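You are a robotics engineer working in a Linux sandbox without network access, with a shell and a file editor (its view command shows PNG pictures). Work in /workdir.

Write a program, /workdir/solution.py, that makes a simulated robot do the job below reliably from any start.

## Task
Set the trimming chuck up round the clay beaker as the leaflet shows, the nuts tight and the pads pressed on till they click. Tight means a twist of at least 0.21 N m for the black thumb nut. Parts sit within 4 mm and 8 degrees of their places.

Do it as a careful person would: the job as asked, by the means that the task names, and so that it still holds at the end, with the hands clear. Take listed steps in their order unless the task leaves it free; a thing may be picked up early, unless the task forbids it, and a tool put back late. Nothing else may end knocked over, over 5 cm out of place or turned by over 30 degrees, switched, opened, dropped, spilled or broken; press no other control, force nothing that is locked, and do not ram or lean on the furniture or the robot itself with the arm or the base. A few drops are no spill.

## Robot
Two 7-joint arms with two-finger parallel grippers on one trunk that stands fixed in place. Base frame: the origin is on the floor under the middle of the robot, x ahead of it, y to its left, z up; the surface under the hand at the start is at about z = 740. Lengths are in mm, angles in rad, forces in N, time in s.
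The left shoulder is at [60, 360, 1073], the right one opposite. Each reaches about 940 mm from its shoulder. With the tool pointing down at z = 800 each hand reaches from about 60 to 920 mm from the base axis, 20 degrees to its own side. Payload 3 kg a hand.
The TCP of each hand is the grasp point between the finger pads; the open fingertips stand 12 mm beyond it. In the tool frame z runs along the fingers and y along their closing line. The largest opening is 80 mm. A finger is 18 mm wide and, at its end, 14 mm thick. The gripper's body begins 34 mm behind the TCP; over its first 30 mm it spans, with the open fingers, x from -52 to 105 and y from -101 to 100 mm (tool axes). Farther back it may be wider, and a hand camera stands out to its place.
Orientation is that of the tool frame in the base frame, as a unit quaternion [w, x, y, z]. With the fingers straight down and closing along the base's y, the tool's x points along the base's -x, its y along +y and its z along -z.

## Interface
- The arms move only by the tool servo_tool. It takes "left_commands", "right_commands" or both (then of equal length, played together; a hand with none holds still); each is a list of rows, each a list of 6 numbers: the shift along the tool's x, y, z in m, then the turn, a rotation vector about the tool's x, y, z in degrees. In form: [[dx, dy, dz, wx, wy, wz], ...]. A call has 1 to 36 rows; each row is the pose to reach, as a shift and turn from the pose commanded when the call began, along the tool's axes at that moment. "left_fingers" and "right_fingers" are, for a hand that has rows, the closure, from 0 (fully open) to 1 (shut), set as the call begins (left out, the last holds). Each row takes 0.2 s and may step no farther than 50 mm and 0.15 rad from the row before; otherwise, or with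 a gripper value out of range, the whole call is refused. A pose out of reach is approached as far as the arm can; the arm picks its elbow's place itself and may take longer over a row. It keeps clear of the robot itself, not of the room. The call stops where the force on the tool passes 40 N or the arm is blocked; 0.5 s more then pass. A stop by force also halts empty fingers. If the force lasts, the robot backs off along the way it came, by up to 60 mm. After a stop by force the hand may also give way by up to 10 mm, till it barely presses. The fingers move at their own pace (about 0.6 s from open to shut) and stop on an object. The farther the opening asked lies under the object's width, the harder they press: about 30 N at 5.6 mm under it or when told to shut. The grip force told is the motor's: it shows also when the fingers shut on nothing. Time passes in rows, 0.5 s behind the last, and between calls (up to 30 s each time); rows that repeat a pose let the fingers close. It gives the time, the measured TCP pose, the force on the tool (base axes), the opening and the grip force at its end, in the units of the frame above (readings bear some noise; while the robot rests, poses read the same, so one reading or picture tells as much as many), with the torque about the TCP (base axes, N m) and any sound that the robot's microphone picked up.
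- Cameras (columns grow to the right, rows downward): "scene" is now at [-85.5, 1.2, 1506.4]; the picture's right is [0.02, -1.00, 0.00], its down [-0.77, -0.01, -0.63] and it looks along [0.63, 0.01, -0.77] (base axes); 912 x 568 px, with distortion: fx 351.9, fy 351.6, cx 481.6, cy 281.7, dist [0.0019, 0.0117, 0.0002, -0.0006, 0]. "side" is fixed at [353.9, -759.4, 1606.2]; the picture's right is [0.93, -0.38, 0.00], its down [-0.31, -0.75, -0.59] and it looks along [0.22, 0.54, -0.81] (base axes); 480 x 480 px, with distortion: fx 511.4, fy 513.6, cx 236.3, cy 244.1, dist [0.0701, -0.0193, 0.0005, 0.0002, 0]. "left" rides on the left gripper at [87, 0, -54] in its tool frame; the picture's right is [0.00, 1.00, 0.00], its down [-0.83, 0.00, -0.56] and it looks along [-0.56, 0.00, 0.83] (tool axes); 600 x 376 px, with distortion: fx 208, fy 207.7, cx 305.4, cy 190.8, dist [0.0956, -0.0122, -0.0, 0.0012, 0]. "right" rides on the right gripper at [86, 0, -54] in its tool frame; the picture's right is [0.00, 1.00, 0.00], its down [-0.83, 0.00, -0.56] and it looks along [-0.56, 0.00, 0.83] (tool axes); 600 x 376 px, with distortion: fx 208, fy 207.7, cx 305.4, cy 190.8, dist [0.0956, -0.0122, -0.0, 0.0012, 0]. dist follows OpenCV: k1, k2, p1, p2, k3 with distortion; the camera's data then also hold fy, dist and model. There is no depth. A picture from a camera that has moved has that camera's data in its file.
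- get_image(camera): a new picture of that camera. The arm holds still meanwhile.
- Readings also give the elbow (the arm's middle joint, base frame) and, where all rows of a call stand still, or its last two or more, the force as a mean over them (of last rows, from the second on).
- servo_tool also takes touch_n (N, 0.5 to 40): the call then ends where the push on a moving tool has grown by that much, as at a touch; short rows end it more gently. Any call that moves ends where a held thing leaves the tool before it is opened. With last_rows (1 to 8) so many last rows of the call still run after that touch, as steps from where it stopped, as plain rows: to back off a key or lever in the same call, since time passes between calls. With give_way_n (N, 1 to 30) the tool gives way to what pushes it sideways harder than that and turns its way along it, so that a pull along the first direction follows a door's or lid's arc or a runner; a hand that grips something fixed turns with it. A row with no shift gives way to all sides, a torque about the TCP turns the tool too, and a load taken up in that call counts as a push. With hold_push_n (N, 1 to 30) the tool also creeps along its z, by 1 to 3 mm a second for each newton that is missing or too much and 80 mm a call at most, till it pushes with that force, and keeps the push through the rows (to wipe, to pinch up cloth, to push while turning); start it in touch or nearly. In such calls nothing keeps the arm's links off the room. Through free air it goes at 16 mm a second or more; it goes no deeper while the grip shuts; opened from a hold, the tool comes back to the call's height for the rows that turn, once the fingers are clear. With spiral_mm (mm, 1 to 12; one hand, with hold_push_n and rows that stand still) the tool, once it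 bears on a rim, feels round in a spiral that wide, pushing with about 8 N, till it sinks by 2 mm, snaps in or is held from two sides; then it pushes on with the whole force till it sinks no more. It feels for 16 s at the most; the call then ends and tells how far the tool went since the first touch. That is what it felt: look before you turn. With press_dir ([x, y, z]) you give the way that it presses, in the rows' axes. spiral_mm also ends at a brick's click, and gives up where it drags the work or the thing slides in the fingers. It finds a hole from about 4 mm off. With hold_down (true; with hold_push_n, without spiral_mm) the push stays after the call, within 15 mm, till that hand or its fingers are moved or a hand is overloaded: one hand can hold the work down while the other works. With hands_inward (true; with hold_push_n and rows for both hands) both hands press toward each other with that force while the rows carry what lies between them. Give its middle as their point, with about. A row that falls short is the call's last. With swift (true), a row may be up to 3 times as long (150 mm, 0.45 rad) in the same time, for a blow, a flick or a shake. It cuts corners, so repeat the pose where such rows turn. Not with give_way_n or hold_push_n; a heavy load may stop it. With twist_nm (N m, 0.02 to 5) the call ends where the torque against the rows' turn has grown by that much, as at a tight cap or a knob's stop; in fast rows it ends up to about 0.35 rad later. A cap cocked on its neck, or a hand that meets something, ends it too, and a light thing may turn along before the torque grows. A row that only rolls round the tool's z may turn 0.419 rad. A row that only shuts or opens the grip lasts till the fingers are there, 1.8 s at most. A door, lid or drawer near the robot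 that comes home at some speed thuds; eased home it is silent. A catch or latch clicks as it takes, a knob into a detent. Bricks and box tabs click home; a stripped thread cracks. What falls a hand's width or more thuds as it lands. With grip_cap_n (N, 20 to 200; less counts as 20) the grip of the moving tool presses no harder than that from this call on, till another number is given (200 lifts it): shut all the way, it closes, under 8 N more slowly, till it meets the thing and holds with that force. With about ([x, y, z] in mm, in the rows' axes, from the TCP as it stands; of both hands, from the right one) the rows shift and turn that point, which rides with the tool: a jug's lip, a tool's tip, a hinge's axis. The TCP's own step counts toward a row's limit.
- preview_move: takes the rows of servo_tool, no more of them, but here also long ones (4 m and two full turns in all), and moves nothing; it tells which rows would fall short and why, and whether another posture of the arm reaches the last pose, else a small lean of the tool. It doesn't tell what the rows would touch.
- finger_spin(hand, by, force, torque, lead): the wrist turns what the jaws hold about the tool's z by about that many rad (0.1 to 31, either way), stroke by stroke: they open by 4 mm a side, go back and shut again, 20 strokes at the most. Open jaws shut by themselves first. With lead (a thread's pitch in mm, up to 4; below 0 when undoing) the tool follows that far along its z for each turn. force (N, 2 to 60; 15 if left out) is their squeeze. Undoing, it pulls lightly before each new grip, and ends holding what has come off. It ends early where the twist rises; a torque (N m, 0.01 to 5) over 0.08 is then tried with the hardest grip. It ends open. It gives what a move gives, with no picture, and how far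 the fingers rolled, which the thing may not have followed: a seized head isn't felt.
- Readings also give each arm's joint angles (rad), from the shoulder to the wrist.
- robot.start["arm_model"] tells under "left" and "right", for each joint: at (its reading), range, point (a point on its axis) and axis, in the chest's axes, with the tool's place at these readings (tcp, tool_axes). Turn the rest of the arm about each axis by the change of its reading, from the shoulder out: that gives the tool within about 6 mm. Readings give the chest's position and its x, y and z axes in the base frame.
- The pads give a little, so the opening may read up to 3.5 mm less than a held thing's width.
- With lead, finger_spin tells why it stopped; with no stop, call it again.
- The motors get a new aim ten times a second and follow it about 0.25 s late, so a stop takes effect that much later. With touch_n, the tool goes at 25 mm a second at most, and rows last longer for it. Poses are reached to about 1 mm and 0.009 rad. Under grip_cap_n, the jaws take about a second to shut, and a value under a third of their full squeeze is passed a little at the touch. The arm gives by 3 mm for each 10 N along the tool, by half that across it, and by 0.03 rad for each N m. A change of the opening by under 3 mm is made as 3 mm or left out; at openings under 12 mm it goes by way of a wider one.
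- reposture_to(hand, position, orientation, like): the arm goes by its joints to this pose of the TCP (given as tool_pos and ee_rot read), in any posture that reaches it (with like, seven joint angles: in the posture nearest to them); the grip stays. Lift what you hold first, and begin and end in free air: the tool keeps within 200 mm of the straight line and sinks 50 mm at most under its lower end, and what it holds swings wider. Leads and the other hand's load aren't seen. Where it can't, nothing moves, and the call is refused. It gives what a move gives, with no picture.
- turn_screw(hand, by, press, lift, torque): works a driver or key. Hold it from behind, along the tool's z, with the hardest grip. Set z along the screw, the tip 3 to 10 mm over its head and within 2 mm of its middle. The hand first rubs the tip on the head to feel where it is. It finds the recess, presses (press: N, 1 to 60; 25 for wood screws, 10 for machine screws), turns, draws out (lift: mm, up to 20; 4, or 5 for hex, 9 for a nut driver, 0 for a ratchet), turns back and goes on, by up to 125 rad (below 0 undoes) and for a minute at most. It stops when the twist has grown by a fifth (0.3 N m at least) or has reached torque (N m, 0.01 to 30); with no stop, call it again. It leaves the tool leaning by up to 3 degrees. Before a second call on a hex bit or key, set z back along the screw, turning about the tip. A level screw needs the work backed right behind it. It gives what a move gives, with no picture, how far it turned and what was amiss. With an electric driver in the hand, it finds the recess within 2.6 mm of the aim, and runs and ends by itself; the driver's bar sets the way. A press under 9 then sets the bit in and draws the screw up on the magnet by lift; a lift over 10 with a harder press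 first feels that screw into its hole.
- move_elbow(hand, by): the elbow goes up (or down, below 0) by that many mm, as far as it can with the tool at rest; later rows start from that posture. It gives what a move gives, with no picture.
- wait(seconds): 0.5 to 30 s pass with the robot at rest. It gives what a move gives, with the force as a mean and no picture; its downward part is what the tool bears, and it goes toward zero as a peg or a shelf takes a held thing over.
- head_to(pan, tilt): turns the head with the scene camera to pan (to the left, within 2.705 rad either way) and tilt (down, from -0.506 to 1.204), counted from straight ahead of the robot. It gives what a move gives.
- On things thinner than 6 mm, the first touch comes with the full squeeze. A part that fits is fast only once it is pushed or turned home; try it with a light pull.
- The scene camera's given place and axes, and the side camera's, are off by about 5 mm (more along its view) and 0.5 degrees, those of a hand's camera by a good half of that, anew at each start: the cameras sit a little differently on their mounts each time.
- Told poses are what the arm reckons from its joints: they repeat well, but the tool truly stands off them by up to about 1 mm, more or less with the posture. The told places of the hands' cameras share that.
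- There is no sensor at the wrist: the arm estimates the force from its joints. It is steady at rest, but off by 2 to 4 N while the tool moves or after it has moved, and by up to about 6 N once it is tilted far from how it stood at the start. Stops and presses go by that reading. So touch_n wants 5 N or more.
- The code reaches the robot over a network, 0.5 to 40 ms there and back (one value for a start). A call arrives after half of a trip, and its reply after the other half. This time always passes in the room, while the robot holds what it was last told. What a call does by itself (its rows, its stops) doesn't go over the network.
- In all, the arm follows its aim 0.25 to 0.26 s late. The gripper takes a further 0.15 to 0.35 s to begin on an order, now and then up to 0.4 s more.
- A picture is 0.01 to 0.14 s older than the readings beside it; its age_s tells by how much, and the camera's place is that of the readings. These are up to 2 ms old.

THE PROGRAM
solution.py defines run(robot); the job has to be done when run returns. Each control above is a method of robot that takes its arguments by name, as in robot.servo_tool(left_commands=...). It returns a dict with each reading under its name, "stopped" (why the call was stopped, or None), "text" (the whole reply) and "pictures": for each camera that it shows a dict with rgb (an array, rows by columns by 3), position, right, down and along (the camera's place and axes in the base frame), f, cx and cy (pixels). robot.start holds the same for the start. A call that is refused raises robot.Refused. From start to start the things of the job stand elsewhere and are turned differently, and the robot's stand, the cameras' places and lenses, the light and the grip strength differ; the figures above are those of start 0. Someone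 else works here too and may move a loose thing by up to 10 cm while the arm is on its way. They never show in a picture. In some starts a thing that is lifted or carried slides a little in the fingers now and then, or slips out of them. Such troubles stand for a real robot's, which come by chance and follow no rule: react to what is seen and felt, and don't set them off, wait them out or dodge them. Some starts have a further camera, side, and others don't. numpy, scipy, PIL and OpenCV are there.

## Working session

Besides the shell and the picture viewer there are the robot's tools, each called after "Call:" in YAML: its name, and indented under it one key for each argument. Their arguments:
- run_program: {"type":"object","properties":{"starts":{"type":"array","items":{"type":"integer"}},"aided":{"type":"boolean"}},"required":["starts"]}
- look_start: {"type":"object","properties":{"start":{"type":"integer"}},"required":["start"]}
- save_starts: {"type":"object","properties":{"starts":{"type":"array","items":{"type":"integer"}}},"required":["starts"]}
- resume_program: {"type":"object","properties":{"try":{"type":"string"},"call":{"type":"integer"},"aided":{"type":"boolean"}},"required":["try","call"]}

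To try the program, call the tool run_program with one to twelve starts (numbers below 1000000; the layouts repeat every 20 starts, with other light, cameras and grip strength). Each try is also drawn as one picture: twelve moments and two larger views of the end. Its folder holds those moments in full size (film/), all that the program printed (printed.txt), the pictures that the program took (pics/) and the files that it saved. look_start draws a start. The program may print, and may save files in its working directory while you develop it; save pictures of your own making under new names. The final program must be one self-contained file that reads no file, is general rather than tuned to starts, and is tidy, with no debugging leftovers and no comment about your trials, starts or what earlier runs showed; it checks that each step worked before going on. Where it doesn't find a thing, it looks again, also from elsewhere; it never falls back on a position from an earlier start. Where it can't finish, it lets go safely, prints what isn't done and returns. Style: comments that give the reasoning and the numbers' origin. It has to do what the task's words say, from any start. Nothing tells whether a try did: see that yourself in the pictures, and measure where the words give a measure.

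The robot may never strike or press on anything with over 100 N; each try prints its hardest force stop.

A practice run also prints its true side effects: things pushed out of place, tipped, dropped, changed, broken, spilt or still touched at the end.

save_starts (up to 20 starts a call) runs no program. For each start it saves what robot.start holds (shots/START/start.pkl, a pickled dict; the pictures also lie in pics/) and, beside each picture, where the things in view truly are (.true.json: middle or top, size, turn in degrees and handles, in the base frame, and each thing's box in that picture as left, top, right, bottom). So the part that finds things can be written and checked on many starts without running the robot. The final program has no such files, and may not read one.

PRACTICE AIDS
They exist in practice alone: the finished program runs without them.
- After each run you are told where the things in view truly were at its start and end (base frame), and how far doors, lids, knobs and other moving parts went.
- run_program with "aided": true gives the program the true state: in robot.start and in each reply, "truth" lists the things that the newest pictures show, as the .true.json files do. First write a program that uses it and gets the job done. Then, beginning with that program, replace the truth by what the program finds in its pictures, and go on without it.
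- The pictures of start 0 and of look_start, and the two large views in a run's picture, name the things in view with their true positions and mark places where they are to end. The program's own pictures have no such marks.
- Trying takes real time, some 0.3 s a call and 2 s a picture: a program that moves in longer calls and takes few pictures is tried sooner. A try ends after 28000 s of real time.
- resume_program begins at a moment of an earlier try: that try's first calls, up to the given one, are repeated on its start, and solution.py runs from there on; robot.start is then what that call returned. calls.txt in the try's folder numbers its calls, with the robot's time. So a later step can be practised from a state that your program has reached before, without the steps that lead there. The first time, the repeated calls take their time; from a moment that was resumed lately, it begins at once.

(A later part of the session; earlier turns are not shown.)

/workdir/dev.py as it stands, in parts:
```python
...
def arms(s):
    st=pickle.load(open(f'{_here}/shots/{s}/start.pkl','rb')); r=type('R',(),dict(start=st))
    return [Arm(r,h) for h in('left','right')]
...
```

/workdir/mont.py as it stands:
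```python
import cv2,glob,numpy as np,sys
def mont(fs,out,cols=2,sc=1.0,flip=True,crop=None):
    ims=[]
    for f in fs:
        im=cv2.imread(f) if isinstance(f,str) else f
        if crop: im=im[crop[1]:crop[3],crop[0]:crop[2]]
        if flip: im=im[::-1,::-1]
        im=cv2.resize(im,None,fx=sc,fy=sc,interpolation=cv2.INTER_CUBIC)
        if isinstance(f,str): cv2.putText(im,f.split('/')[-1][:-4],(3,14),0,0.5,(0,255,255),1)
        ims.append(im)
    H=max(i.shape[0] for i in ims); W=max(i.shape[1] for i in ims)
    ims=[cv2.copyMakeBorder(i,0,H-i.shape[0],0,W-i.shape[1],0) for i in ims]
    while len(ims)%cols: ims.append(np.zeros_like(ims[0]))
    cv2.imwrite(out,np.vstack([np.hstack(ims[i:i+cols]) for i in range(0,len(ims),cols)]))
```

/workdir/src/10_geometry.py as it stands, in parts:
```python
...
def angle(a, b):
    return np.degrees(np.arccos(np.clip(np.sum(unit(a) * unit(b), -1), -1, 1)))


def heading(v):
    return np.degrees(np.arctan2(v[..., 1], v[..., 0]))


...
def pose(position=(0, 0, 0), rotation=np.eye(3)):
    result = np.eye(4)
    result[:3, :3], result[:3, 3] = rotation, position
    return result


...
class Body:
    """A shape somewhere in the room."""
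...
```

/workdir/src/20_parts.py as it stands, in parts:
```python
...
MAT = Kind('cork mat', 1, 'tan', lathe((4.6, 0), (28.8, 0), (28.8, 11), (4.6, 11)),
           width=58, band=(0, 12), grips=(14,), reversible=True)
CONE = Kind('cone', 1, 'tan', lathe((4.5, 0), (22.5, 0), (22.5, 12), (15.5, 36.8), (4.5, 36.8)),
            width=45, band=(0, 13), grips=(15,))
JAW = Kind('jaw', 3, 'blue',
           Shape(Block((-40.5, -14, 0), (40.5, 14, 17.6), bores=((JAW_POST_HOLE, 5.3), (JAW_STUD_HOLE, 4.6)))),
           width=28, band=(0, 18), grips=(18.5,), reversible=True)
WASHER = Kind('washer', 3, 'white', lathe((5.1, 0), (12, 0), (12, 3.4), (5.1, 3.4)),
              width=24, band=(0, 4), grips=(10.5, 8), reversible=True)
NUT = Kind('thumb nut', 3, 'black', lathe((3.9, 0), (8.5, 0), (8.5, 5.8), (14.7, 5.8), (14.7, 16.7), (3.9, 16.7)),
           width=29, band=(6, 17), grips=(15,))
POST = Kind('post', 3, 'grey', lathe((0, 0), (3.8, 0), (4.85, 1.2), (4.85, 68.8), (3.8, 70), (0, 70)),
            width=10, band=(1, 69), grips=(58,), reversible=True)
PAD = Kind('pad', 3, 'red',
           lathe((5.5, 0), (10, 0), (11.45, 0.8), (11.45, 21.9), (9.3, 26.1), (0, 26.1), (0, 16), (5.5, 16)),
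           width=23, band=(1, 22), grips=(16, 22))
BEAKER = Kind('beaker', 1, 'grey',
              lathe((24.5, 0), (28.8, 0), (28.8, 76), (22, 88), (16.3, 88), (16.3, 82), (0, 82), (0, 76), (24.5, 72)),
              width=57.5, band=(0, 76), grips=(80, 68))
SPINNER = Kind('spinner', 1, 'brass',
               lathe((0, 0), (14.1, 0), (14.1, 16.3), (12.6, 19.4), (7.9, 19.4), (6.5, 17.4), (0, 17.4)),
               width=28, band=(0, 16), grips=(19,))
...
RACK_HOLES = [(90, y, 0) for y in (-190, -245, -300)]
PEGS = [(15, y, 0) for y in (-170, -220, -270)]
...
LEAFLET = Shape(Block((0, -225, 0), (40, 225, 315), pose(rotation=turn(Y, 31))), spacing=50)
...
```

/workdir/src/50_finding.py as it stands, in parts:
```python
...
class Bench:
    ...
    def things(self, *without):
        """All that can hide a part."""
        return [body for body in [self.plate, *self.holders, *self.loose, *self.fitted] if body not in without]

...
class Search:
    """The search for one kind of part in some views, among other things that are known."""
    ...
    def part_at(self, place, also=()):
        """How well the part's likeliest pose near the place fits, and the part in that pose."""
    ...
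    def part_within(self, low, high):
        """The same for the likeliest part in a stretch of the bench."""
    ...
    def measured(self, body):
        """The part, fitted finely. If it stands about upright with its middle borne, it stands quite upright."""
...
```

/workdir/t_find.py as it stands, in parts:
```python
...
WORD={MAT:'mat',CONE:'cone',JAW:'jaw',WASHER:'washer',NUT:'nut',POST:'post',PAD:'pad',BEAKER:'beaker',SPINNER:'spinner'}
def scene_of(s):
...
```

```bash
cd /workdir && cat src/40_arm.py src/50_finding.py
```

```text
# ----------------------------------------------------------------------------
# The arms
# ----------------------------------------------------------------------------

DOWN = np.diag([-1.0, 1.0, -1.0])
FULL_OPENING = 80.0


def attitude(yaw, pitch=0.0):
    """Fingers down. At yaw 0 the camera is on the robot's side; pitch raises it, about the closing line."""
    return turn(Z, yaw) @ DOWN @ turn(Y, pitch)


class Arm:
    ROW_SHIFT, ROW_TURN = 45.0, 8.0  # a little under what servo_tool takes in a row

    def __init__(self, robot, side):
        self.robot, self.side, self.sign = robot, side, 1 if side == 'left' else -1
        model = {key: np.array(value, float) for key, value in robot.start['arm_model'][side].items()}
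        self.model, self.model_tool = model, pose(model['tcp'], Rotation.from_matrix(model['tool_axes'].T).as_matrix())
        self.chest = pose(robot.start['chest position'], np.transpose(robot.start['chest axes']))
        self.shoulder = to_world(self.chest, model['point'][0])
        self.note(robot.start)
        self.aim = self.tool
        self.told_mount = self.mount = inverse(self.tool) @ told_camera(robot.start['pictures'][side])

    def note(self, reply):
        w, x, y, z = reply[self.side + '_ee_rot']
        self.tool = pose(reply[self.side + '_tool_pos'], Rotation.from_quat([x, y, z, w]).as_matrix())
        self.joints = np.array(reply[self.side + '_joint angles'])
        self.opening, self.force = reply[self.side + '_opening'], np.array(reply[self.side + '_force'])
        self.reply = reply

    def look(self):
        picture = self.robot.get_image(camera=self.side)['pictures'][self.side]
        # The camera's told place is steadier than the tool's, so the tool's is taken from it.
        return View(picture, told_camera(picture) @ inverse(self.told_mount), self.mount, self.opening)

    def chain(self, joints):
        """The tool's pose, and a point and the axis of each joint, at these joint angles."""
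        turns = Rotation.from_rotvec(self.model['axis'] * (joints - self.model['at'])[:, None]).as_matrix()
        frame, points, axes = self.chest, [], []
        for point, axis, rotation in zip(self.model['point'], self.model['axis'], turns):
            points.append(to_world(frame, point))
            axes.append(frame[:3, :3] @ axis)
            frame = frame @ pose(point - rotation @ point, rotation)
        return frame @ self.model_tool, np.array(points), np.array(axes)

    def bearing(self, frame):
        """A tool pose's yaw, counted round the middle of the wrist's range, and its lean as a turn vector."""
        lean = swing(-Z, frame[:3, 2])
        middle = heading(frame[:3, 3] - self.shoulder) - 45 * self.sign
        return middle + (heading(-lean.T @ frame[:3, 0]) - middle + 180) % 360 - 180, turn_vector(lean)

    def posture(self, frame):
        """Joint angles for this tool pose with the elbow straight up, or None if it is out of easy reach."""
        azimuth = heading(frame[:3, 3] - self.shoulder)
        joints = np.array([np.radians(azimuth), 0.5, 0, 1.8, 0, 0.9, np.radians(azimuth - self.bearing(frame)[0])])
        cost = np.diag([100, 100, 4000, 100, 300, 100, 100])  # the joints that swing the elbow aside come last
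        for _ in range(40):
            tool, points, axes = self.chain(joints)
            error = np.r_[frame[:3, 3] - tool[:3, 3], 200 * np.radians(turn_vector(frame[:3, :3] @ tool[:3, :3].T))]
            if np.linalg.norm(error) < 0.5:
                # The elbow is straight at 0.47 rad, and the arm feels forces poorly near there.
                clear = np.minimum(joints - self.model['range'][:, 0], self.model['range'][:, 1] - joints)
                return joints if clear.min() > 0.15 and joints[3] > 0.85 else None
            slopes = np.hstack([np.cross(axes, tool[:3, 3] - points), 200 * axes])
            step = np.linalg.solve(slopes @ slopes.T + cost, slopes @ error)
            joints += step / max(1, np.abs(step).max() / 0.5)
        return None

    def path(self, goal, row_shift):
        """Tool poses from the present aim to the goal, turning the way round that the wrist allows."""
        (yaw, lean), (end_yaw, end_lean) = self.bearing(self.aim), self.bearing(goal)
        way = goal[:3, 3] - self.aim[:3, 3]
        count = int(max(np.linalg.norm(way) / row_shift,
                        (abs(end_yaw - yaw) + np.linalg.norm(end_lean - lean)) / self.ROW_TURN)) + 1
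        return [pose(self.aim[:3, 3] + t * way, turn(lean + t * (end_lean - lean)) @ attitude(yaw + t * (end_yaw - yaw)))
                for t in np.arange(1, count + 1) / count]

    def play(self, poses, opening=None, **options):
        """One call of servo_tool through these poses. Tells whether it ran to its end."""
        rows = [inverse(self.aim) @ frame for frame in poses]
        options[self.side + '_commands'] = [[*map(float, row[:3, 3] / 1000), *map(float, turn_vector(row[:3, :3]))]
                                            for row in rows]
        if opening is not None:
            options[self.side + '_fingers'] = float(np.clip(1 - opening / FULL_OPENING, 0, 1))
        self.note(self.robot.servo_tool(**options))
        # Rows count from the commanded pose, which is not told. It is the last row, unless the call was cut short.
        miss = strain_of(self.tool, poses[-1], np.zeros(3))
        arrived = not self.reply['stopped'] and np.linalg.norm(miss[:3]) < 1.5 and np.linalg.norm(miss[3:]) < 1.2
        self.aim = poses[-1] if arrived else self.tool
        return not self.reply['stopped']

    def move(self, goal, opening=None, row_shift=ROW_SHIFT, **options):
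        poses = self.path(goal, row_shift)
        # A call's whole turn stays well under half a turn, where turn vectors flip.
        per_call = 36 if np.linalg.norm(turn_vector(goal[:3, :3] @ self.aim[:3, :3].T)) < 20 else 18
        return all(self.play(poses[i:i + per_call], opening, **options) for i in range(0, len(poses), per_call))

    def grip(self, opening, **options):
        return self.play([self.aim], opening, **options)


# ----------------------------------------------------------------------------
# Finding things
# ----------------------------------------------------------------------------

CELL = 3.0
SURE = 0.52  # a part in plain view scores 0.6 to 0.9; wood grain, shadows and wrong poses stay under 0.5


def level_grid(low, high, height):
    x, y = np.meshgrid(np.arange(low[0], high[0], CELL), np.arange(low[1], high[1], CELL), indexing='ij')
    return np.stack([x, y, np.full_like(x, height)], -1)


def level_map(grid, views, images, masks):
    """The mean over the views of what their images show at a level grid, and how many views see each cell."""
    total = weight = 0
    for view, image, mask in zip(views, images, masks):
        uv = view.project(grid)
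        seen = view.contains(uv) & (sample(mask, uv) == 0)
        total, weight = total + seen * sample(image, uv), weight + seen
    return total / np.maximum(weight, 1), weight


def spots(values, seen, inner, outer, strictness=1.0):
    """How far the values in an inner ring round each cell exceed those in an outer one (pairs of radii)."""
    size = int(outer[1] / CELL)
    radii = CELL * np.hypot(*np.mgrid[-size:size + 1, -size:size + 1])
    means = []
    for start, end in (inner, outer):
        kernel = (radii >= start) & (radii <= end)
        kernel, weight = (kernel / kernel.sum()).astype(np.float32), (seen > 0).astype(np.float32)
        means.append(cv2.filter2D(weight * values.astype(np.float32), -1, kernel)
                     / np.maximum(cv2.filter2D(weight, -1, kernel), 0.5))
    return means[0] - strictness * means[1]


def peaks(grid, values, apart, least):
    """The grid's places with the highest values, highest first."""
    values = values.copy()
    while values.max() > least:
        place = grid[np.unravel_index(values.argmax(), values.shape)]
        yield place
        values[np.linalg.norm(grid - place, axis=-1) < apart] = least


def find_plate(views, low, high):
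    """The plate is a disc that gives more blue light than the wood round it. Gives how well it fits, and it."""
    grid = level_grid(np.subtract(low, 160), np.add(high, 160), PLATE_TOP)
    blues = [np.log(view.rgb[..., 2] + np.float32(6)) for view in views]
    values, seen = level_map(grid, views, [blue - np.median(blue) for blue in blues],
                             [view.cover(view.screens, 3) for view in views])
    inside = ((grid[..., :2] >= low) & (grid[..., :2] <= high)).all(-1)
    found = []
    for place in itertools.islice(peaks(grid, inside * spots(values, seen, (100, 119), (121, 140)), 40, 0.02), 3):
        plate = fit(Body(PLATE, pose(place)), views, springs((9, 9, 0.01), 0.01), reaches=(7, 5, 3), coarse=True)
        turns = [Body(PLATE, plate.frame @ pose(rotation=turn(Z, yaw))) for yaw in range(-60, 60, 3)]
        plate = max(turns, key=lambda body: agreement(body, views, coarse=True, slack=2))
        plate = fit(plate, views, springs((5, 5, 0.01), (0.01, 0.01, 3)), reaches=(3, 2), coarse=True)
        found.append((agreement(plate, views, coarse=True, slack=2), plate))
    return max(found, key=lambda pair: pair[0], default=(0, None))


def white_of(view, plate):
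    """The colour of the bare plate in this camera, as gains of red, green and blue."""
    points = to_world(plate.frame, level_grid((-70, -70), (70, 70), 0))
    colour = np.median(sample(view.rgb, view.project(points)).reshape(-1, 3), 0)
    return colour / colour[1]


def largest_patch(mask):
    labels, count = ndimage.label(ndimage.binary_opening(mask, iterations=3))
    return labels == 1 + np.bincount(labels.ravel(), minlength=2)[1:].argmax()


class Bench:
    """What is known of the things on the bench."""

    def __init__(self, plate):
        self.plate, self.loose, self.fitted = plate, [], []
        self.board = pose((*plate.frame[:2, 3], BOARD_TOP), turn(Z, heading(plate.frame[:3, 0])))
        self.floors = [Body(Shape(Block((-2000, -2000, 0), (2000, 2000, TABLE_TOP))), np.eye(4)),
                       Body(Shape(Block((*BOARD_LOW, -12), (*BOARD_HIGH, 0))), self.board)]
        self.holders = [Body(RACK, self.board)] + [Body(PEG, self.board @ pose(at)) for at in PEGS]
        self.bystanders = []

    def things(self, *without):
        """All that can hide a part."""
        return [body for body in [self.plate, *self.holders, *self.loose, *self.fitted] if body not in without]

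    def obstacles(self, *without):
        return self.floors + self.bystanders + self.things(*without)

    def note_bystanders(self, scene):
        """Finds the cloth and the leaflet in the scene camera's view."""
        middle = self.board[:2, 3]
        grid = level_grid(middle + (-200, -600), middle + (350, 750), TABLE_TOP + 2)
        uv = scene.project(grid)
        cloth = largest_patch(sample(scene.likeness('orange'), uv) > 0.5)
        if cloth.sum() * CELL ** 2 > 100 ** 2:
            self.bystanders.append(Body(Shape(Heap(grid, cloth, slope=0.7)), np.eye(4)))
        # The leaflet's foot is the near border of the large white or grey patch behind the board.
        paper = np.maximum(sample(scene.likeness('grey'), uv), sample(scene.likeness('white'), uv)) > 0.5
        paper = largest_patch(paper & (grid[..., 0] > middle[0] + BOARD_HIGH[0]) & (np.abs(grid[..., 1] - middle[1]) < 550))
        columns = np.flatnonzero(paper.any(0))
        foot = pose(to_world(self.board, (BOARD_HIGH[0] + 10, -240, TABLE_TOP - BOARD_TOP)))
        if len(columns) * CELL > 300:
            x, y, _ = grid[paper.argmax(0)[columns], columns].T
            slope, intercept = stats.siegelslopes(x, y)
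            along = y[np.abs(slope * y + intercept - x) < 8]
            centre = (along.min() + along.max()) / 2
            foot = pose((slope * centre + intercept, centre, TABLE_TOP), turn(Z, -np.degrees(np.arctan(slope))))
        self.bystanders.append(Body(LEAFLET, foot))

    def ground(self, points):
        """The height of the table, board or plate under the points."""
        on_board = ((xy := to_local(self.board, points)[..., :2]) > BOARD_LOW).all(-1) & (xy < BOARD_HIGH).all(-1)
        on_plate = np.linalg.norm(to_local(self.plate.frame, points)[..., :2], axis=-1) < 120
        return np.where(on_plate, PLATE_TOP + SEAT, np.where(on_board, BOARD_TOP, TABLE_TOP))

    def gap(self, body):
        """How far the body floats over the ground."""
        points = to_world(body.frame, body.shape.edges(coarse=True)[:, :3])
        return np.min(points[:, 2] - self.ground(points))

    def rested(self, kind, place, rotation):
        """A part turned so, with its middle over the place, on the ground."""
        body = Body(kind.shape, pose(place - rotation @ kind.shape.middle, rotation), kind)
        body.frame[2, 3] -= self.gap(body)
        return body

    def guesses(self, kind, place):
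        """The ways in which a part may rest here: upright, tilted over the board's edge, lying or upside down."""
        around = place + 0.8 * kind.shape.radius * np.array([X, Y, -X, -Y])
        drop = (self.ground(around).max() - self.ground(around)) @ unit(around - place)
        tilts = [turn(unit(np.cross(Z, drop)), tilt) for tilt in (0, 12, 24)] if np.linalg.norm(drop) > 1 else [np.eye(3)]
        if kind is JAW:
            rotations = [tilt @ turn(Z, yaw) for tilt in tilts + [turn(X, 0)] for yaw in range(0, 180, 10)]
            rotations += [turn(Z, yaw) @ turn(X, 90) for yaw in range(0, 180, 10)]
        else:
            sideways = {NUT: (65, 90), MAT: (), WASHER: (), CONE: (105,)}.get(kind, (90,))
            rotations = tilts + [turn(Z, yaw) @ turn(Y, tilt) for tilt in sideways for yaw in range(0, 360, 15)]
            rotations += [] if kind.reversible else [turn(Y, 180)]
        return [self.rested(kind, place, rotation) for rotation in rotations]


def reversed_pose(body, axis):
    """The body turned by half a turn about one of its axes, through its middle."""
    flip = turn(axis, 180)
    return Body(body.shape, body.frame @ pose(body.shape.middle - flip @ body.shape.middle, flip), body.kind)


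class Search:
    """The search for one kind of part in some views, among other things that are known."""

    def __init__(self, bench, kind, views, others):
        self.bench, self.kind, self.views, self.others = bench, kind, views, others
        # Known things are blanked out, except that a part of another colour shows up on the plate.
        blanked = [body for body in others if body is not bench.plate or kind.colour in ('grey', 'white')]
        self.masks = {view: view.cover(blanked + view.screens, 1) for view in views}

    def places(self, low, high):
        """Patches of the kind's colour and about its size."""
        shape, colour = self.kind.shape, self.kind.colour
        grid = level_grid(low, high, 0)
        grid[..., 2] = np.maximum(self.bench.ground(grid), BOARD_TOP - 6) + min(shape.high[2], self.kind.width) / 2
        values, seen = level_map(grid, self.views, [view.likeness(colour) for view in self.views], self.masks.values())
        scores = spots(values, seen, (0, self.kind.width / 2), (shape.radius, shape.radius + 12), 1.5)
        return (place for place in peaks(grid, scores, shape.radius, 0.08)
                if all(body.distance(place[None])[0] > 0 for body in self.bench.bystanders))

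    def patches(self, body, view):
        """In a window round the body: the pixels of its outline, and those of its colour in or near that."""
        inside = view.cover([body])
        x, y, width, height = cv2.boundingRect(inside)
        rim = 2 + min(width, height) // 4
        window = np.s_[max(y - rim, 0):y + height + rim, max(x - rim, 0):x + width + rim]
        free, near = 1 - self.masks[view][window], cv2.dilate(inside[window], np.ones((2 * rim + 1,) * 2))
        return np.float32(inside[window] * free), view.likeness(self.kind.colour)[window] * free * near

    def overlap(self, body, views):
        """Intersection over union of the two patches."""
        patches = [self.patches(body, view) for view in views]
        return sum(np.sum(a * b) for a, b in patches) / (sum(np.sum(np.maximum(a, b)) for a, b in patches) + 20)

    def centred(self, body, views):
        """The body, slid over the ground till the middles of the two patches meet."""
        for _ in range(6):
            rows, offsets = [1e-3 * np.eye(2)], [np.zeros(2)]
            for view in views:
                moments = [cv2.moments(patch) for patch in self.patches(body, view)]
                if min(m['m00'] for m in moments) > 10:
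                    outline, colour = (np.array([m['m10'], m['m01']]) / m['m00'] for m in moments)
                    rows.append(np.transpose(view.project(body.middle + [X, Y]) - view.project(body.middle)))
                    offsets.append(colour - outline)
            step = np.linalg.lstsq(np.vstack(rows), np.concatenate(offsets), rcond=None)[0]
            body = self.bench.rested(self.kind, body.middle + (*step, 0), body.frame[:3, :3])
            if np.linalg.norm(step) < 1:
                break
        return body

    def score(self, body, views):
        """Edges and colour count alike. A part is unlikely to float, to sink into the ground or to stand on its head."""
        doubt = 0.15 * ramp(abs(self.bench.gap(body)), 1.5, 8) + 0.08 * (body.axis[2] < -0.7)
        return (agreement(body, views, self.others, coarse=True) + self.overlap(body, views)) / 2 - doubt

    def best_views(self, place, count=3):
        def worth(view):
            uv = view.project(place + self.kind.shape.radius * np.array([X, Y, -X, -Y, 0 * Z]))
            return np.mean(view.contains(uv) & (sample(self.masks[view], uv) == 0)) / np.linalg.norm(view.eye - place)
        return [view for view in sorted(self.views, key=worth, reverse=True)[:count] if worth(view) > 0]

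    def refined(self, body, views, reaches=(4, 3, 2, 1.3)):
        return fit(body, views, springs((5, 5, 1.5), 8), self.others, reaches, coarse=True)

    def part_at(self, place, also=()):
        """How well the part's likeliest pose near the place fits, and the part in that pose."""
        views = self.best_views(place)
        for _ in range(2):
            guesses = sorted(self.bench.guesses(self.kind, place), key=lambda body: -self.overlap(body, views))
            upright = next(body for body in guesses if body.axis[2] > 0.99)
            guesses = [self.centred(body, views) for body in dict.fromkeys([upright, *guesses[:5]])]
            place = max(guesses, key=lambda body: self.overlap(body, views)).middle
        best = max([self.refined(body, views) for body in [*also, *guesses]], key=lambda body: self.score(body, views))
        if self.kind is JAW or not self.kind.reversible and abs(best.axis[2]) < 0.7:
            bodies = [best, self.refined(reversed_pose(best, Z if self.kind is JAW else X), views, (2, 1.3))]
            best = max(bodies, key=lambda body: self.score(body, views))
        return self.score(best, views), best

    def part_within(self, low, high):
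        """The same for the likeliest part in a stretch of the bench."""
        best = 0, None
        for place in itertools.islice(self.places(low, high), 5):
            best = max(best, self.part_at(place), key=lambda pair: pair[0])
            if best[0] > SURE + 0.1:
                break
        return best

    def measured(self, body):
        """The part, fitted finely. If it stands about upright with its middle borne, it stands quite upright."""
        views, ground = self.best_views(body.middle), self.bench.ground(body.middle + 3 * np.array([X, Y, -X, -Y]))
        if body.axis[2] < 0 and self.kind.reversible:
            body = reversed_pose(body, X)
        free = fit(body, views, springs((2, 2, 1), 4), self.others, reaches=(1.5, 1))
        if angle(free.axis, Z) < 10 and np.ptp(ground) == 0 and abs(free.frame[2, 3] - ground[0]) < 4:
            level = Body(body.shape, pose((*free.frame[:2, 3], ground[0]), swing(free.axis, Z) @ free.frame[:3, :3]), self.kind)
            return fit(level, views, springs((2, 2, 0.1), (0.05, 0.05, 3)), self.others, reaches=(1.5, 1, 1))
        return free
```

```bash
cd /workdir && cat src/60_planning.py t_plan.py dev.py t_find.py
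```

```text
# ----------------------------------------------------------------------------
# Choosing grips. Everything on the bench stands on it, so a hand that is clear in some pose
# can also come straight down to that pose: only the end poses need checking.
# ----------------------------------------------------------------------------

# The arm takes the part with the tool at `pick` and the fingers opened so wide, and brings it to `frame`.
Plan = collections.namedtuple('Plan', 'cost arm part pick opening frame')
RELEASE = 8  # the fingers open this much wider than a part to let it go


def clearance(points, bodies, within=15.0):
    return min([body.distance(points, within).min() for body in bodies], default=within)


def finger_tip_depth(pitch):
    """How far the pads' lowest corner (12 mm ahead of the TCP, 9 mm aside) lies under the TCP."""
    return 12 * np.cos(np.radians(pitch)) + 9 * abs(np.sin(np.radians(pitch)))


def reach_cost(arm, tool, obstacles):
    """What speaks against this tool pose for the arm and the hand's body; infinite if it can't be."""
    joints = arm.posture(tool)
    if joints is None:
        return np.inf
    _, points, axes = arm.chain(joints)
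    # The wrist and the forearm lie within 60 mm of these points.
    wrist = np.vstack([points[4] + np.outer((-60, 0, 60), axes[5]), points[4] - np.outer((80, 160, 240), axes[4])])
    room = min(clearance(wrist, obstacles, 75) - 60, clearance(to_world(tool, HAND_SKIN), obstacles))
    slack = np.minimum(joints - arm.model['range'][:, 0], arm.model['range'][:, 1] - joints).min()
    cost = 3 * ramp(-joints[3], -1.2, -0.85) + abs(joints[2]) + abs(joints[4]) / 3 + 2 * ramp(-slack, -0.7, -0.15)
    return np.inf if room < 4 else cost + 2 * ramp(-room, -12, -4)


def finger_room(tool, opening, obstacles):
    return clearance(to_world(tool, finger_skin(round(opening))), obstacles)


def grips(bench, part, pitches, rolls=(0,)):
    """Ways to hold the part, in groups that differ only in the side from which the hand comes."""
    kind, frame = part.kind, part.frame
    if kind is JAW:
        centres, sides = [(x, 0, kind.grips[0]) for x in (0, 15, -15, 28, -28)], (0, 180)
    else:
        # With its y level, the sides below include those from which a lying part can be held.
        frame = pose(frame[:3, 3], turn(Z, heading(part.axis)) @ turn(Y, angle(part.axis, Z)))
        centres, sides = [(0, 0, height) for height in kind.grips], range(0, 360, 15)
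    choices = [((pitch / 17) ** 2 + 0.6 * rank + abs(roll) / 3, centre, pitch, roll)
               for rank, centre in enumerate(centres) for pitch in pitches for roll in rolls]
    for cost, centre, pitch, roll in sorted(choices):
        group = []
        for side in sides:
            tool = frame @ pose(centre + (finger_tip_depth(pitch) - 12) * Z, attitude(side, pitch) @ turn(X, roll))
            lean = angle(tool[:3, 2], -Z)
            if lean > 62 or abs(tool[2, 1]) > 0.45:
                continue
            tips = to_world(tool, finger_skin(round(kind.width + 10)))
            tool[2, 3] += max(0, 1.2 - np.min(tips[:, 2] - bench.ground(tips)))
            line = to_local(tool, to_world(frame, np.linspace(*[(*centre[:2], end) for end in kind.band], 50)))
            held = np.mean((np.abs(line[:, 0]) < 9) & (line[:, 2] > -7) & (line[:, 2] < 12)) * np.ptp(kind.band)
            if held > min(4.5, 0.55 * np.ptp(kind.band)):
                group.append((lean / 40 + 2 * (1 - min(held / min(10, np.ptp(kind.band)), 1)), tool))
        yield cost, group


def best_picks(bench, arm, part, group):
    """The two cheapest tool poses of the group that the arm can take, as (cost, tool, opening)."""
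    obstacles, near = bench.obstacles(), bench.things(part) + bench.bystanders + bench.floors[1:]
    if part.kind is WASHER:
        near = [body for body in near if body.shape is not PEG or np.linalg.norm(body.middle - part.middle) > 20]
    picks = []
    for cost, tool in group:
        rooms = [(finger_room(tool, part.kind.width + spare, near), spare) for spare in (12, 6)]
        # The pads may land up to a millimetre off, on a neighbour as on the part itself.
        room, spare = max(rooms, key=lambda pair: min(pair[0], pair[1] / 2))
        if room > 1:
            cost += 2 * ramp(-min(room, spare / 2), -5, -1) + reach_cost(arm, tool, obstacles)
            picks.append((cost, tool, min(part.kind.width + spare, FULL_OPENING)))
    return sorted([pick for pick in picks if pick[0] < np.inf], key=lambda pick: pick[0])[:2]


def placing_cost(bench, arm, part, pick, frame, fall):
    """What speaks against bringing the part to this pose. It may be let go up to `fall` above it."""
    tool, obstacles = frame @ inverse(part.frame) @ pick, bench.obstacles(part)
    for height in np.arange(1, fall + 1.1, 2):
        room = finger_room(shifted(tool, height * Z), part.kind.width + RELEASE, obstacles)
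        if room > 1:
            twist = abs(arm.bearing(tool)[0] - arm.bearing(pick)[0])
            return height / 3 + ramp(-room, -4, -1) + twist / 200 + reach_cost(arm, tool, obstacles)
    return np.inf


def turned_frames(frame, step):
    return [frame @ pose(rotation=turn(Z, yaw)) for yaw in range(0, 360, step)]


def plan_fitting(bench, arms, part, frame):
    """The best plan that takes the part straight to its place, or None."""
    kind, best = part.kind, None
    steepest, fall = {POST: 50, PAD: 45, NUT: 40}.get(kind, 30), 0 if kind in (PAD, NUT) else 6
    frames = [frame] if kind is JAW else turned_frames(frame, 15)
    for base, group in grips(bench, part, range(-steepest, steepest + 1, 5)):
        if best and base + 1.5 > best.cost:
            break
        for arm in arms:
            for cost, pick, opening in best_picks(bench, arm, part, group):
                for end in frames if not best or base + cost < best.cost else ():
                    total = base + cost + placing_cost(bench, arm, part, pick, end, fall)
                    if total < (best.cost if best else np.inf):
                        best = Plan(total, arm, part, pick, opening, end)
    return best


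def free_spots(bench, part):
    """Level places with room round them, those in easy reach of both arms first."""
    spots = [to_world(bench.board, (x, y, 0)) for x in range(-145, 110, 40) for y in range(-320, 321, 40)]
    if part.kind.width < 30 and part.kind is not JAW:
        spots += [to_world(bench.plate.frame @ station, (-95, 0, SEAT)) for station in STATIONS]
    others = [body for body in bench.things(part) if body is not bench.plate]
    room = max(part.shape.radius + 14, 32)
    spots = [spot for spot in spots if clearance(spot[None] + 8 * Z, others, room) >= room
             and (spot[2] > PLATE_TOP or np.linalg.norm((spot - bench.plate.frame[:3, 3])[:2]) > 120 + room)]
    return sorted(spots, key=lambda spot: np.hypot(spot[0] - 520, spot[1] / 2) + np.linalg.norm(spot - part.middle) / 4)


def plans_to_set_down(bench, arms, part, attitudes, rolls=(0,)):
    """Plans that put the part on a free spot in one of these attitudes, turned as suits the arm."""
    spots = free_spots(bench, part)
    spots = spots[:6] + [spot for spot in spots[6:] if spot[2] > PLATE_TOP]
    picks = [(base + cost, arm, pick, opening) for base, group in grips(bench, part, range(-140, 141, 10), rolls)
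             for arm in arms for cost, pick, opening in best_picks(bench, arm, part, group)]

    def ease(pick):
        """The turn of the part is best shared evenly between the leans at both ends."""
        leans = [angle((rotation @ part.frame[:3, :3].T @ pick[2][:3, :3])[:, 2], -Z) for rotation in attitudes]
        return (angle(pick[2][:3, 2], -Z) ** 2 + min(leans) ** 2) / 17 ** 2 + pick[0] / 10

    for _, arm, pick, opening in sorted(picks, key=ease)[:8]:
        for spot in spots:
            frames = [bench.rested(part.kind, spot, turn(Z, yaw) @ rotation).frame
                      for rotation in attitudes for yaw in range(0, 360, 30)]
            costs = [placing_cost(bench, arm, part, pick, frame, 0) for frame in frames]
            for index in np.argsort(costs)[:4]:
                if costs[index] < 5:
                    yield Plan(costs[index], arm, part, pick, opening, frames[index])


def plan_regrip(bench, arms, part, frame):
    """A plan that brings a part which can't go straight to its place into a better pose, or None."""
    tilt = angle(part.axis, Z)
    lying = [turn(Y, 90)] if part.kind is not JAW else []
    if tilt > 140:
        return next(plans_to_set_down(bench, arms, part, lying), None)
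    if part.kind is not POST:
        for plan in itertools.islice(plans_to_set_down(bench, arms, part, [np.eye(3)]), 6):
            if then_possible(bench, arms, plan, frame, plan_fitting):
                return plan
    if tilt > 50:
        for plan in itertools.islice(plans_to_set_down(bench, arms, part, lying), 12):
            if then_possible(bench, arms, plan, frame, plan_fitting) or then_possible(
                    bench, arms, plan, [np.eye(3)], lambda *args: next(plans_to_set_down(*args), None)):
                return plan
    # Last, a grip that sits askew will do to bring the part nearer as it is.
    return next(plans_to_set_down(bench, arms, part, [part.frame[:3, :3]], rolls=(-15, 15)), None)


def then_possible(bench, arms, plan, goal, planner):
    """Whether the planner finds a way on from where the plan leaves the part."""
    before, plan.part.frame = plan.part.frame, plan.frame
    found = planner(bench, arms, plan.part, goal)
    plan.part.frame = before
    return found is not None


def plan_strokes(bench, arms, nut):
    """An arm, a pitch, and the yaws from and to which it can turn the nut about its stud."""
    obstacles, best = bench.obstacles(nut), (0, None)
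    for pitch, arm in itertools.product(sorted(range(-30, 31, 5), key=abs), arms):
        # Clockwise is toward lower yaws.
        yaws = heading(nut.middle - arm.shoulder) - 45 * arm.sign + np.arange(160, -161, -10)
        if 300 - 2 * abs(pitch) < best[0] + 20:
            break
        costs = np.array([reach_cost(arm, nut_grip(nut.frame[:3, 3], yaw, pitch), obstacles) for yaw in yaws])
        for first, last in itertools.combinations(range(len(yaws)), 2):
            worth = 10 * (last - first) - 2 * abs(pitch) - 15 * costs[first:last + 1].max()
            if last - first <= 20 and worth + 100 > best[0]:
                best = worth + 100, (arm, pitch, yaws[first], yaws[last])
    return best[1]


def nut_grip(foot, yaw, pitch):
    return pose(foot + (NUT.grips[0] + finger_tip_depth(pitch) - 12) * Z, attitude(yaw, pitch))
from t_find import *
KW={w:k for k,w in WORD.items()}
def desc(p): return f'{p.arm.side[0]}{p.cost:.0f}' + (f'(b{angle((inverse(p.part.frame)@p.pick)[:3,2],-Z):.0f},l{angle(p.pick[:3,2],-Z):.0f})' if angle(p.pick[:3,2],-Z)>4 or angle((inverse(p.part.frame)@p.pick)[:3,2],-Z)>4 else '')
for s in map(int,sys.argv[1:]):
    d,B,V=scene_of(s); A=arms(s); t0=time.time()
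    B.loose=[Body(POST.shape,B.board@pose(p),POST) for p in RACK_HOLES]+[Body(WASHER.shape,B.board@pose(p)@pose(12*Z),WASHER) for p in PEGS]
    S=[v for v in V if v.tag in('survey','plate')]; out=''
    for k in(JAW,PAD,SPINNER,MAT,CONE,BEAKER,NUT):
        for i in range(k.count):
            x,b=Search(B,k,S+([v for v in V if 'beaker' in v.tag] if k is BEAKER else []),B.things()).part_within(B.board[:2,3]+(-215,-500),B.board[:2,3]+(190,560)); B.loose.append(b)
    for b in B.loose[6:]:
        se=Search(B,b.kind,V,B.things(b)); x,n=se.part_at(b.middle,[b]); b.frame=se.measured(n).frame
        if x<.6: out+=f' low {WORD[b.kind]} {x:.2f}'
    for t in d['truth'][1:]:
        b=min([b for b in B.loose if t['name'].endswith(WORD[b.kind])],key=lambda b:np.linalg.norm(b.middle-t['centre'])); e=np.linalg.norm(b.middle-t['centre']); tl=angle(b.axis,Z)
        ye=abs((heading(b.frame[:3,0])-t['yaw']+180)%360-180) if b.kind is JAW else 0
        if e>1.8 or abs(tl-t['tilt'])>2.5 or ye>2: out+=f" !{WORD[b.kind]} e{e:.1f} tilt {tl:.0f}/{t['tilt']} y{ye:.0f}"
    P=B.plate.frame; t0=time.time()
    st=lambda r,z:[P@S@pose((r,0,SEAT+z)) for S in STATIONS]
    for k,fs in((MAT,st(0,0)[:1]),(CONE,st(0,12)[:1]),(JAW,st(71.8,0)),(WASHER,st(94.3,18)),(NUT,st(94.3,29)),(POST,st(42.7,0)),(PAD,st(42.7,54)),(BEAKER,st(0,12)[:1]),(SPINNER,st(0,94)[:1])):
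        out+=' '+WORD[k][:3]+':'
        for f in fs:
            for tries in range(4):
                parts=[b for b in B.loose if b.kind is k]
                ps=[p for b in parts if (p:=plan_fitting(B,A,b,f))]
                if ps: break
                p=plan_regrip(B,A,parts[0],f)
                if not p: break
                out+='['+desc(p)+f' to {(p.frame[:3,3]-P[:3,3]).round()} t{angle(p.frame[:3,2],Z):.0f}]'; p.part.frame=p.frame
            if not ps: out+='FAIL,'; b=parts[0]; print(s,WORD[k],b.middle-P[:3,3],b.axis)
            else: p=min(ps,key=lambda p:p.cost); out+=desc(p)+','; b=p.part
            B.loose.remove(b); b.frame=f; B.fitted.append(b)
            if k is NUT:
                b.frame=shifted(f,-7*Z); r=plan_strokes(B,A,b); out+=f'<{r[0].side[0]}{r[1]},{r[2]-r[3]:.0f}>' if r else '<NONE>'
    print(s,f'{time.time()-t0:.0f}s',out,flush=True)
import glob,pickle,sys,time
import numpy as np
np.set_printoptions(precision=2,suppress=True,linewidth=160)
import os
_here=os.path.dirname(os.path.abspath(__file__))
for _f in sorted(glob.glob(_here+'/src/*.py')): exec(compile(open(_f).read(),_f,'exec'))
from mont import mont
def load(s): return pickle.load(open(f'{_here}/data/{s}.pkl','rb'))
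def qpose(p,q): return pose(p,Rotation.from_quat([q[1],q[2],q[3],q[0]]).as_matrix())
def draw(view,bodies,others=(),sc=4,pad=12,gamma=0.8,box=None):
    uvs=[view.project(to_world(b.frame,b.shape.edges()[view.visible_edges(b,others),:3])) for b in bodies]
    a=np.vstack(uvs)
    if len(a)==0: a=view.centre[None]
    lo=np.maximum(a.min(0)-pad,0).astype(int); hi=np.minimum(a.max(0)+pad,view.size).astype(int)
    if box is not None: lo,hi=np.array(box[:2]),np.array(box[2:])
    im=(255*(view.rgb[lo[1]:hi[1],lo[0]:hi[0],::-1]/255)**gamma).astype(np.uint8)
    if sc<0: sc=-sc/max(hi-lo)
    im=cv2.resize(im,None,fx=sc,fy=sc,interpolation=cv2.INTER_CUBIC)
    for uv in uvs:
        for p in (uv-lo+0.5)*sc-0.5: cv2.circle(im,tuple(np.round(p*8).astype(int)),5,(0,255,0),-1,cv2.LINE_AA,3)
    return im[::-1,::-1].copy()
class FakeRobot:
    def __init__(s,d): s.start=dict(d['start']); s.start['pictures']={}
def setup(s,h):
    d=load(s); L=[e for e in d['log'] if e['cam']==h]
    ms=[inverse(qpose(e['pos'],e['rot']))@told_camera(e['pic']) for e in L]
    M=pose(np.mean([m[:3,3] for m in ms],0),Rotation.from_matrix([m[:3,:3] for m in ms]).mean().as_matrix())
    V=[]
    for e in L:
        v=View(e['pic'],told_camera(e['pic'])@inverse(M),M,e['opening']); v.tag=e['tag']; v.extra=e['extra']; V.append(v)
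    return d,V,M
MO=pickle.load(open(_here+'/data/mounts.pkl','rb'))
def views(s,h):
    d,V,M=setup(s,h)
    for v in V: v.frame=v.tool@MO[s,h][0]
    return d,V
def arms(s):
    st=pickle.load(open(f'{_here}/shots/{s}/start.pkl','rb')); r=type('R',(),dict(start=st))
    return [Arm(r,h) for h in('left','right')]
def on_level(self, uv, height):
    uv = np.asarray(uv, float)
    flat = cv2.undistortPoints(((uv - self.centre) / self.focal).reshape(-1, 1, 2), np.eye(3), self.lens)[:, 0]
    rays = np.column_stack([flat, np.ones(len(flat))]) @ self.frame[:3, :3].T
    return (self.eye + rays * ((height - self.eye[2]) / np.minimum(rays[:, 2:], -1e-3))).reshape(uv.shape[:-1] + (3,))
View.on_level=on_level
from dev import *
WORD={MAT:'mat',CONE:'cone',JAW:'jaw',WASHER:'washer',NUT:'nut',POST:'post',PAD:'pad',BEAKER:'beaker',SPINNER:'spinner'}
def scene_of(s):
    V=[]
    for h in('left','right'):
        d,vs=views(s,h); w=white_of([v for v in vs if v.tag=='plate'][0],Body(PLATE,MO[s,h][1]))
        for v in vs: v.white=w
        V+=vs
    B=Bench(Body(PLATE,MO[s,'left'][1])); v=View([e for e in d['log'] if e['cam']=='scene'][0]['pic'])
    _,p=find_plate([v],B.board[:2,3]-40,B.board[:2,3]+40); v.frame=shifted(v.frame,B.plate.frame[:3,3]-p.frame[:3,3]); v.white=white_of(v,B.plate); B.note_bystanders(v)
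    return d,B,V
if __name__=='__main__':
  for s in map(int,sys.argv[1:]):
    d,B,V=scene_of(s); S=[v for v in V if v.tag in('survey','plate')]; t0=time.time(); o=''
    B.loose=[Body(POST.shape,B.board@pose(p),POST) for p in RACK_HOLES]+[Body(WASHER.shape,B.board@pose(p)@pose(12*Z),WASHER) for p in PEGS]
    for k in(JAW,PAD,SPINNER,CONE,MAT,BEAKER,NUT):
        o+=' '+WORD[k][:3]+' '
        for i in range(k.count):
            se=Search(B,k,S,B.things()); c=[]
            for p in itertools.islice((p for p in se.places(B.board[:2,3]+(-240,-500),B.board[:2,3]+(190,560)) if min(b.distance(p[None])[0] for b in B.bystanders)>0),4):
                c.append(se.part_at(p))
                if c[-1][0]>0.6: break
            x,b=max(c,key=lambda x:x[0]); B.loose.append(b); o+=f'{100*x:.0f}'+'*'*(len(c)-1)+','
    for t in d['truth'][1:]:
        bs=[b for b in B.loose if t['name'].endswith(WORD[b.kind])]
        if not bs: o+=' MISS '+t['name']; continue
        b=min(bs,key=lambda b:np.linalg.norm(b.middle-t['centre'])); e=np.linalg.norm(b.middle-t['centre']); tl=angle(b.axis,Z)
        ye=abs((heading(b.frame[:3,0])-t['yaw']+180)%360-180) if b.kind is JAW else 0
        if e>2.5 or abs(tl-t['tilt'])>6 or ye>5: o+=f" !{WORD[b.kind]} e{e:.0f} tilt {tl:.0f}/{t['tilt']} y{ye:.0f}"
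    print(s,f'{time.time()-t0:.0f}s',o,[(WORD[b.kind],round(angle(b.axis,Z))) for b in B.loose if b.kind in(NUT,PAD) and angle(b.axis,Z)>8],flush=True)
    pickle.dump([(WORD[b.kind],b.frame) for b in B.loose],open(f'data/found{s}.pkl','wb'))
```

```bash
cd /workdir && export OMP_NUM_THREADS=1 OPENBLAS_NUM_THREADS=1 && cat > t_cache.py <<'E'
from t_find import *
for s in map(int,sys.argv[1:]):
    d,B,V=scene_of(s); out=''
    B.loose=[Body(POST.shape,B.board@pose(p),POST) for p in RACK_HOLES]+[Body(WASHER.shape,B.board@pose(p)@pose(12*Z),WASHER) for p in PEGS]
    S=[v for v in V if v.tag in('survey','plate')]
    for k in(JAW,PAD,SPINNER,MAT,CONE,BEAKER,NUT):
        for i in range(k.count):
            x,b=Search(B,k,S+([v for v in V if 'beaker' in v.tag] if k is BEAKER else []),B.things()).part_within(B.board[:2,3]+(-215,-500),B.board[:2,3]+(190,560)); B.loose.append(b)
    for b in B.loose[6:]:
        se=Search(B,b.kind,V,B.things(b)); x,n=se.part_at(b.middle,[b]); b.frame=se.measured(n).frame
        if x<.6: out+=f' low {WORD[b.kind]} {x:.2f}'
    for t in d['truth'][1:]:
        b=min([b for b in B.loose if t['name'].endswith(WORD[b.kind])],key=lambda b:np.linalg.norm(b.middle-t['centre'])); e=np.linalg.norm(b.middle-t['centre']); tl=angle(b.axis,Z)
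        ye=abs((heading(b.frame[:3,0])-t['yaw']+180)%360-180) if b.kind is JAW else 0
        if e>1.8 or abs(tl-t['tilt'])>2.5 or ye>2: out+=f" !{WORD[b.kind]} e{e:.1f} tilt {tl:.0f}/{t['tilt']} y{ye:.0f}"
    by=[('leaflet',b.frame) if b.shape is LEAFLET else ('cloth',b.shape.solids[0].__dict__) for b in B.bystanders]
    pickle.dump(dict(plate=B.plate.frame,by=by,loose=[(WORD[b.kind],b.frame) for b in B.loose]),open(f'data/bench{s}.pkl','wb'))
    print(s,B.plate.frame[:2,3].round(),out,flush=True)
E
(python t_cache.py 0 1 2 3 4 5 6 7 8 9 > tmp/c0.txt 2>&1 &) ; python t_cache.py 10 11 12 13 14 15 16 17 18 19 > tmp/c1.txt 2>&1; sleep 20; cat tmp/c0.txt tmp/c1.txt
python - <<'E'
from dev import *
A=arms(0)
for a in A: print(a.side,a.model['range'].T,a.model['at'])
E
```

```text
0 [566. -76.] 
1 [715.  25.] 
2 [615.  26.] 
3 [665.  25.] 
4 [616. -25.] 
5 [515. -25.]  low nut 0.56
6 [715. -25.]  low nut 0.53
7 [715. -75.] 
8 [615.  75.] 
9 [516.  25.]  !mat e2.1 tilt 22/22 y0
10 [666.  26.]  low beaker 0.59
11 [615.  76.] 
12 [515. -25.] 
13 [615. -75.] 
14 [616.  25.]  low beaker 0.52
15 [615. -75.] 
16 [565. -75.] 
17 [715. -25.]  low nut 0.52
18 [566.  76.] 
19 [665.  77.]  low beaker 0.51 !washer e1.8 tilt 0/0 y0 !post e2.0 tilt 0/0 y0 !washer e1.9 tilt 0/0 y0 !post e2.1 tilt 0/0 y0 !washer e2.0 tilt 0/0 y0 !post e2.1 tilt 0/0 y0
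left [[-2.86 -1.73 -2.86  0.1  -2.86 -0.58 -3.65]
 [ 2.86  1.73  2.86  3.04  2.86  3.12  2.08]] [ 0.39 -0.08  0.08  2.27  0.01  0.96  0.47]
right [[-2.86 -1.73 -2.86  0.1  -2.86 -0.58 -3.65]
 [ 2.86  1.73  2.86  3.04  2.86  3.12  2.08]] [ 0.08 -0.07  0.03  2.11  0.    1.1   0.11]
```

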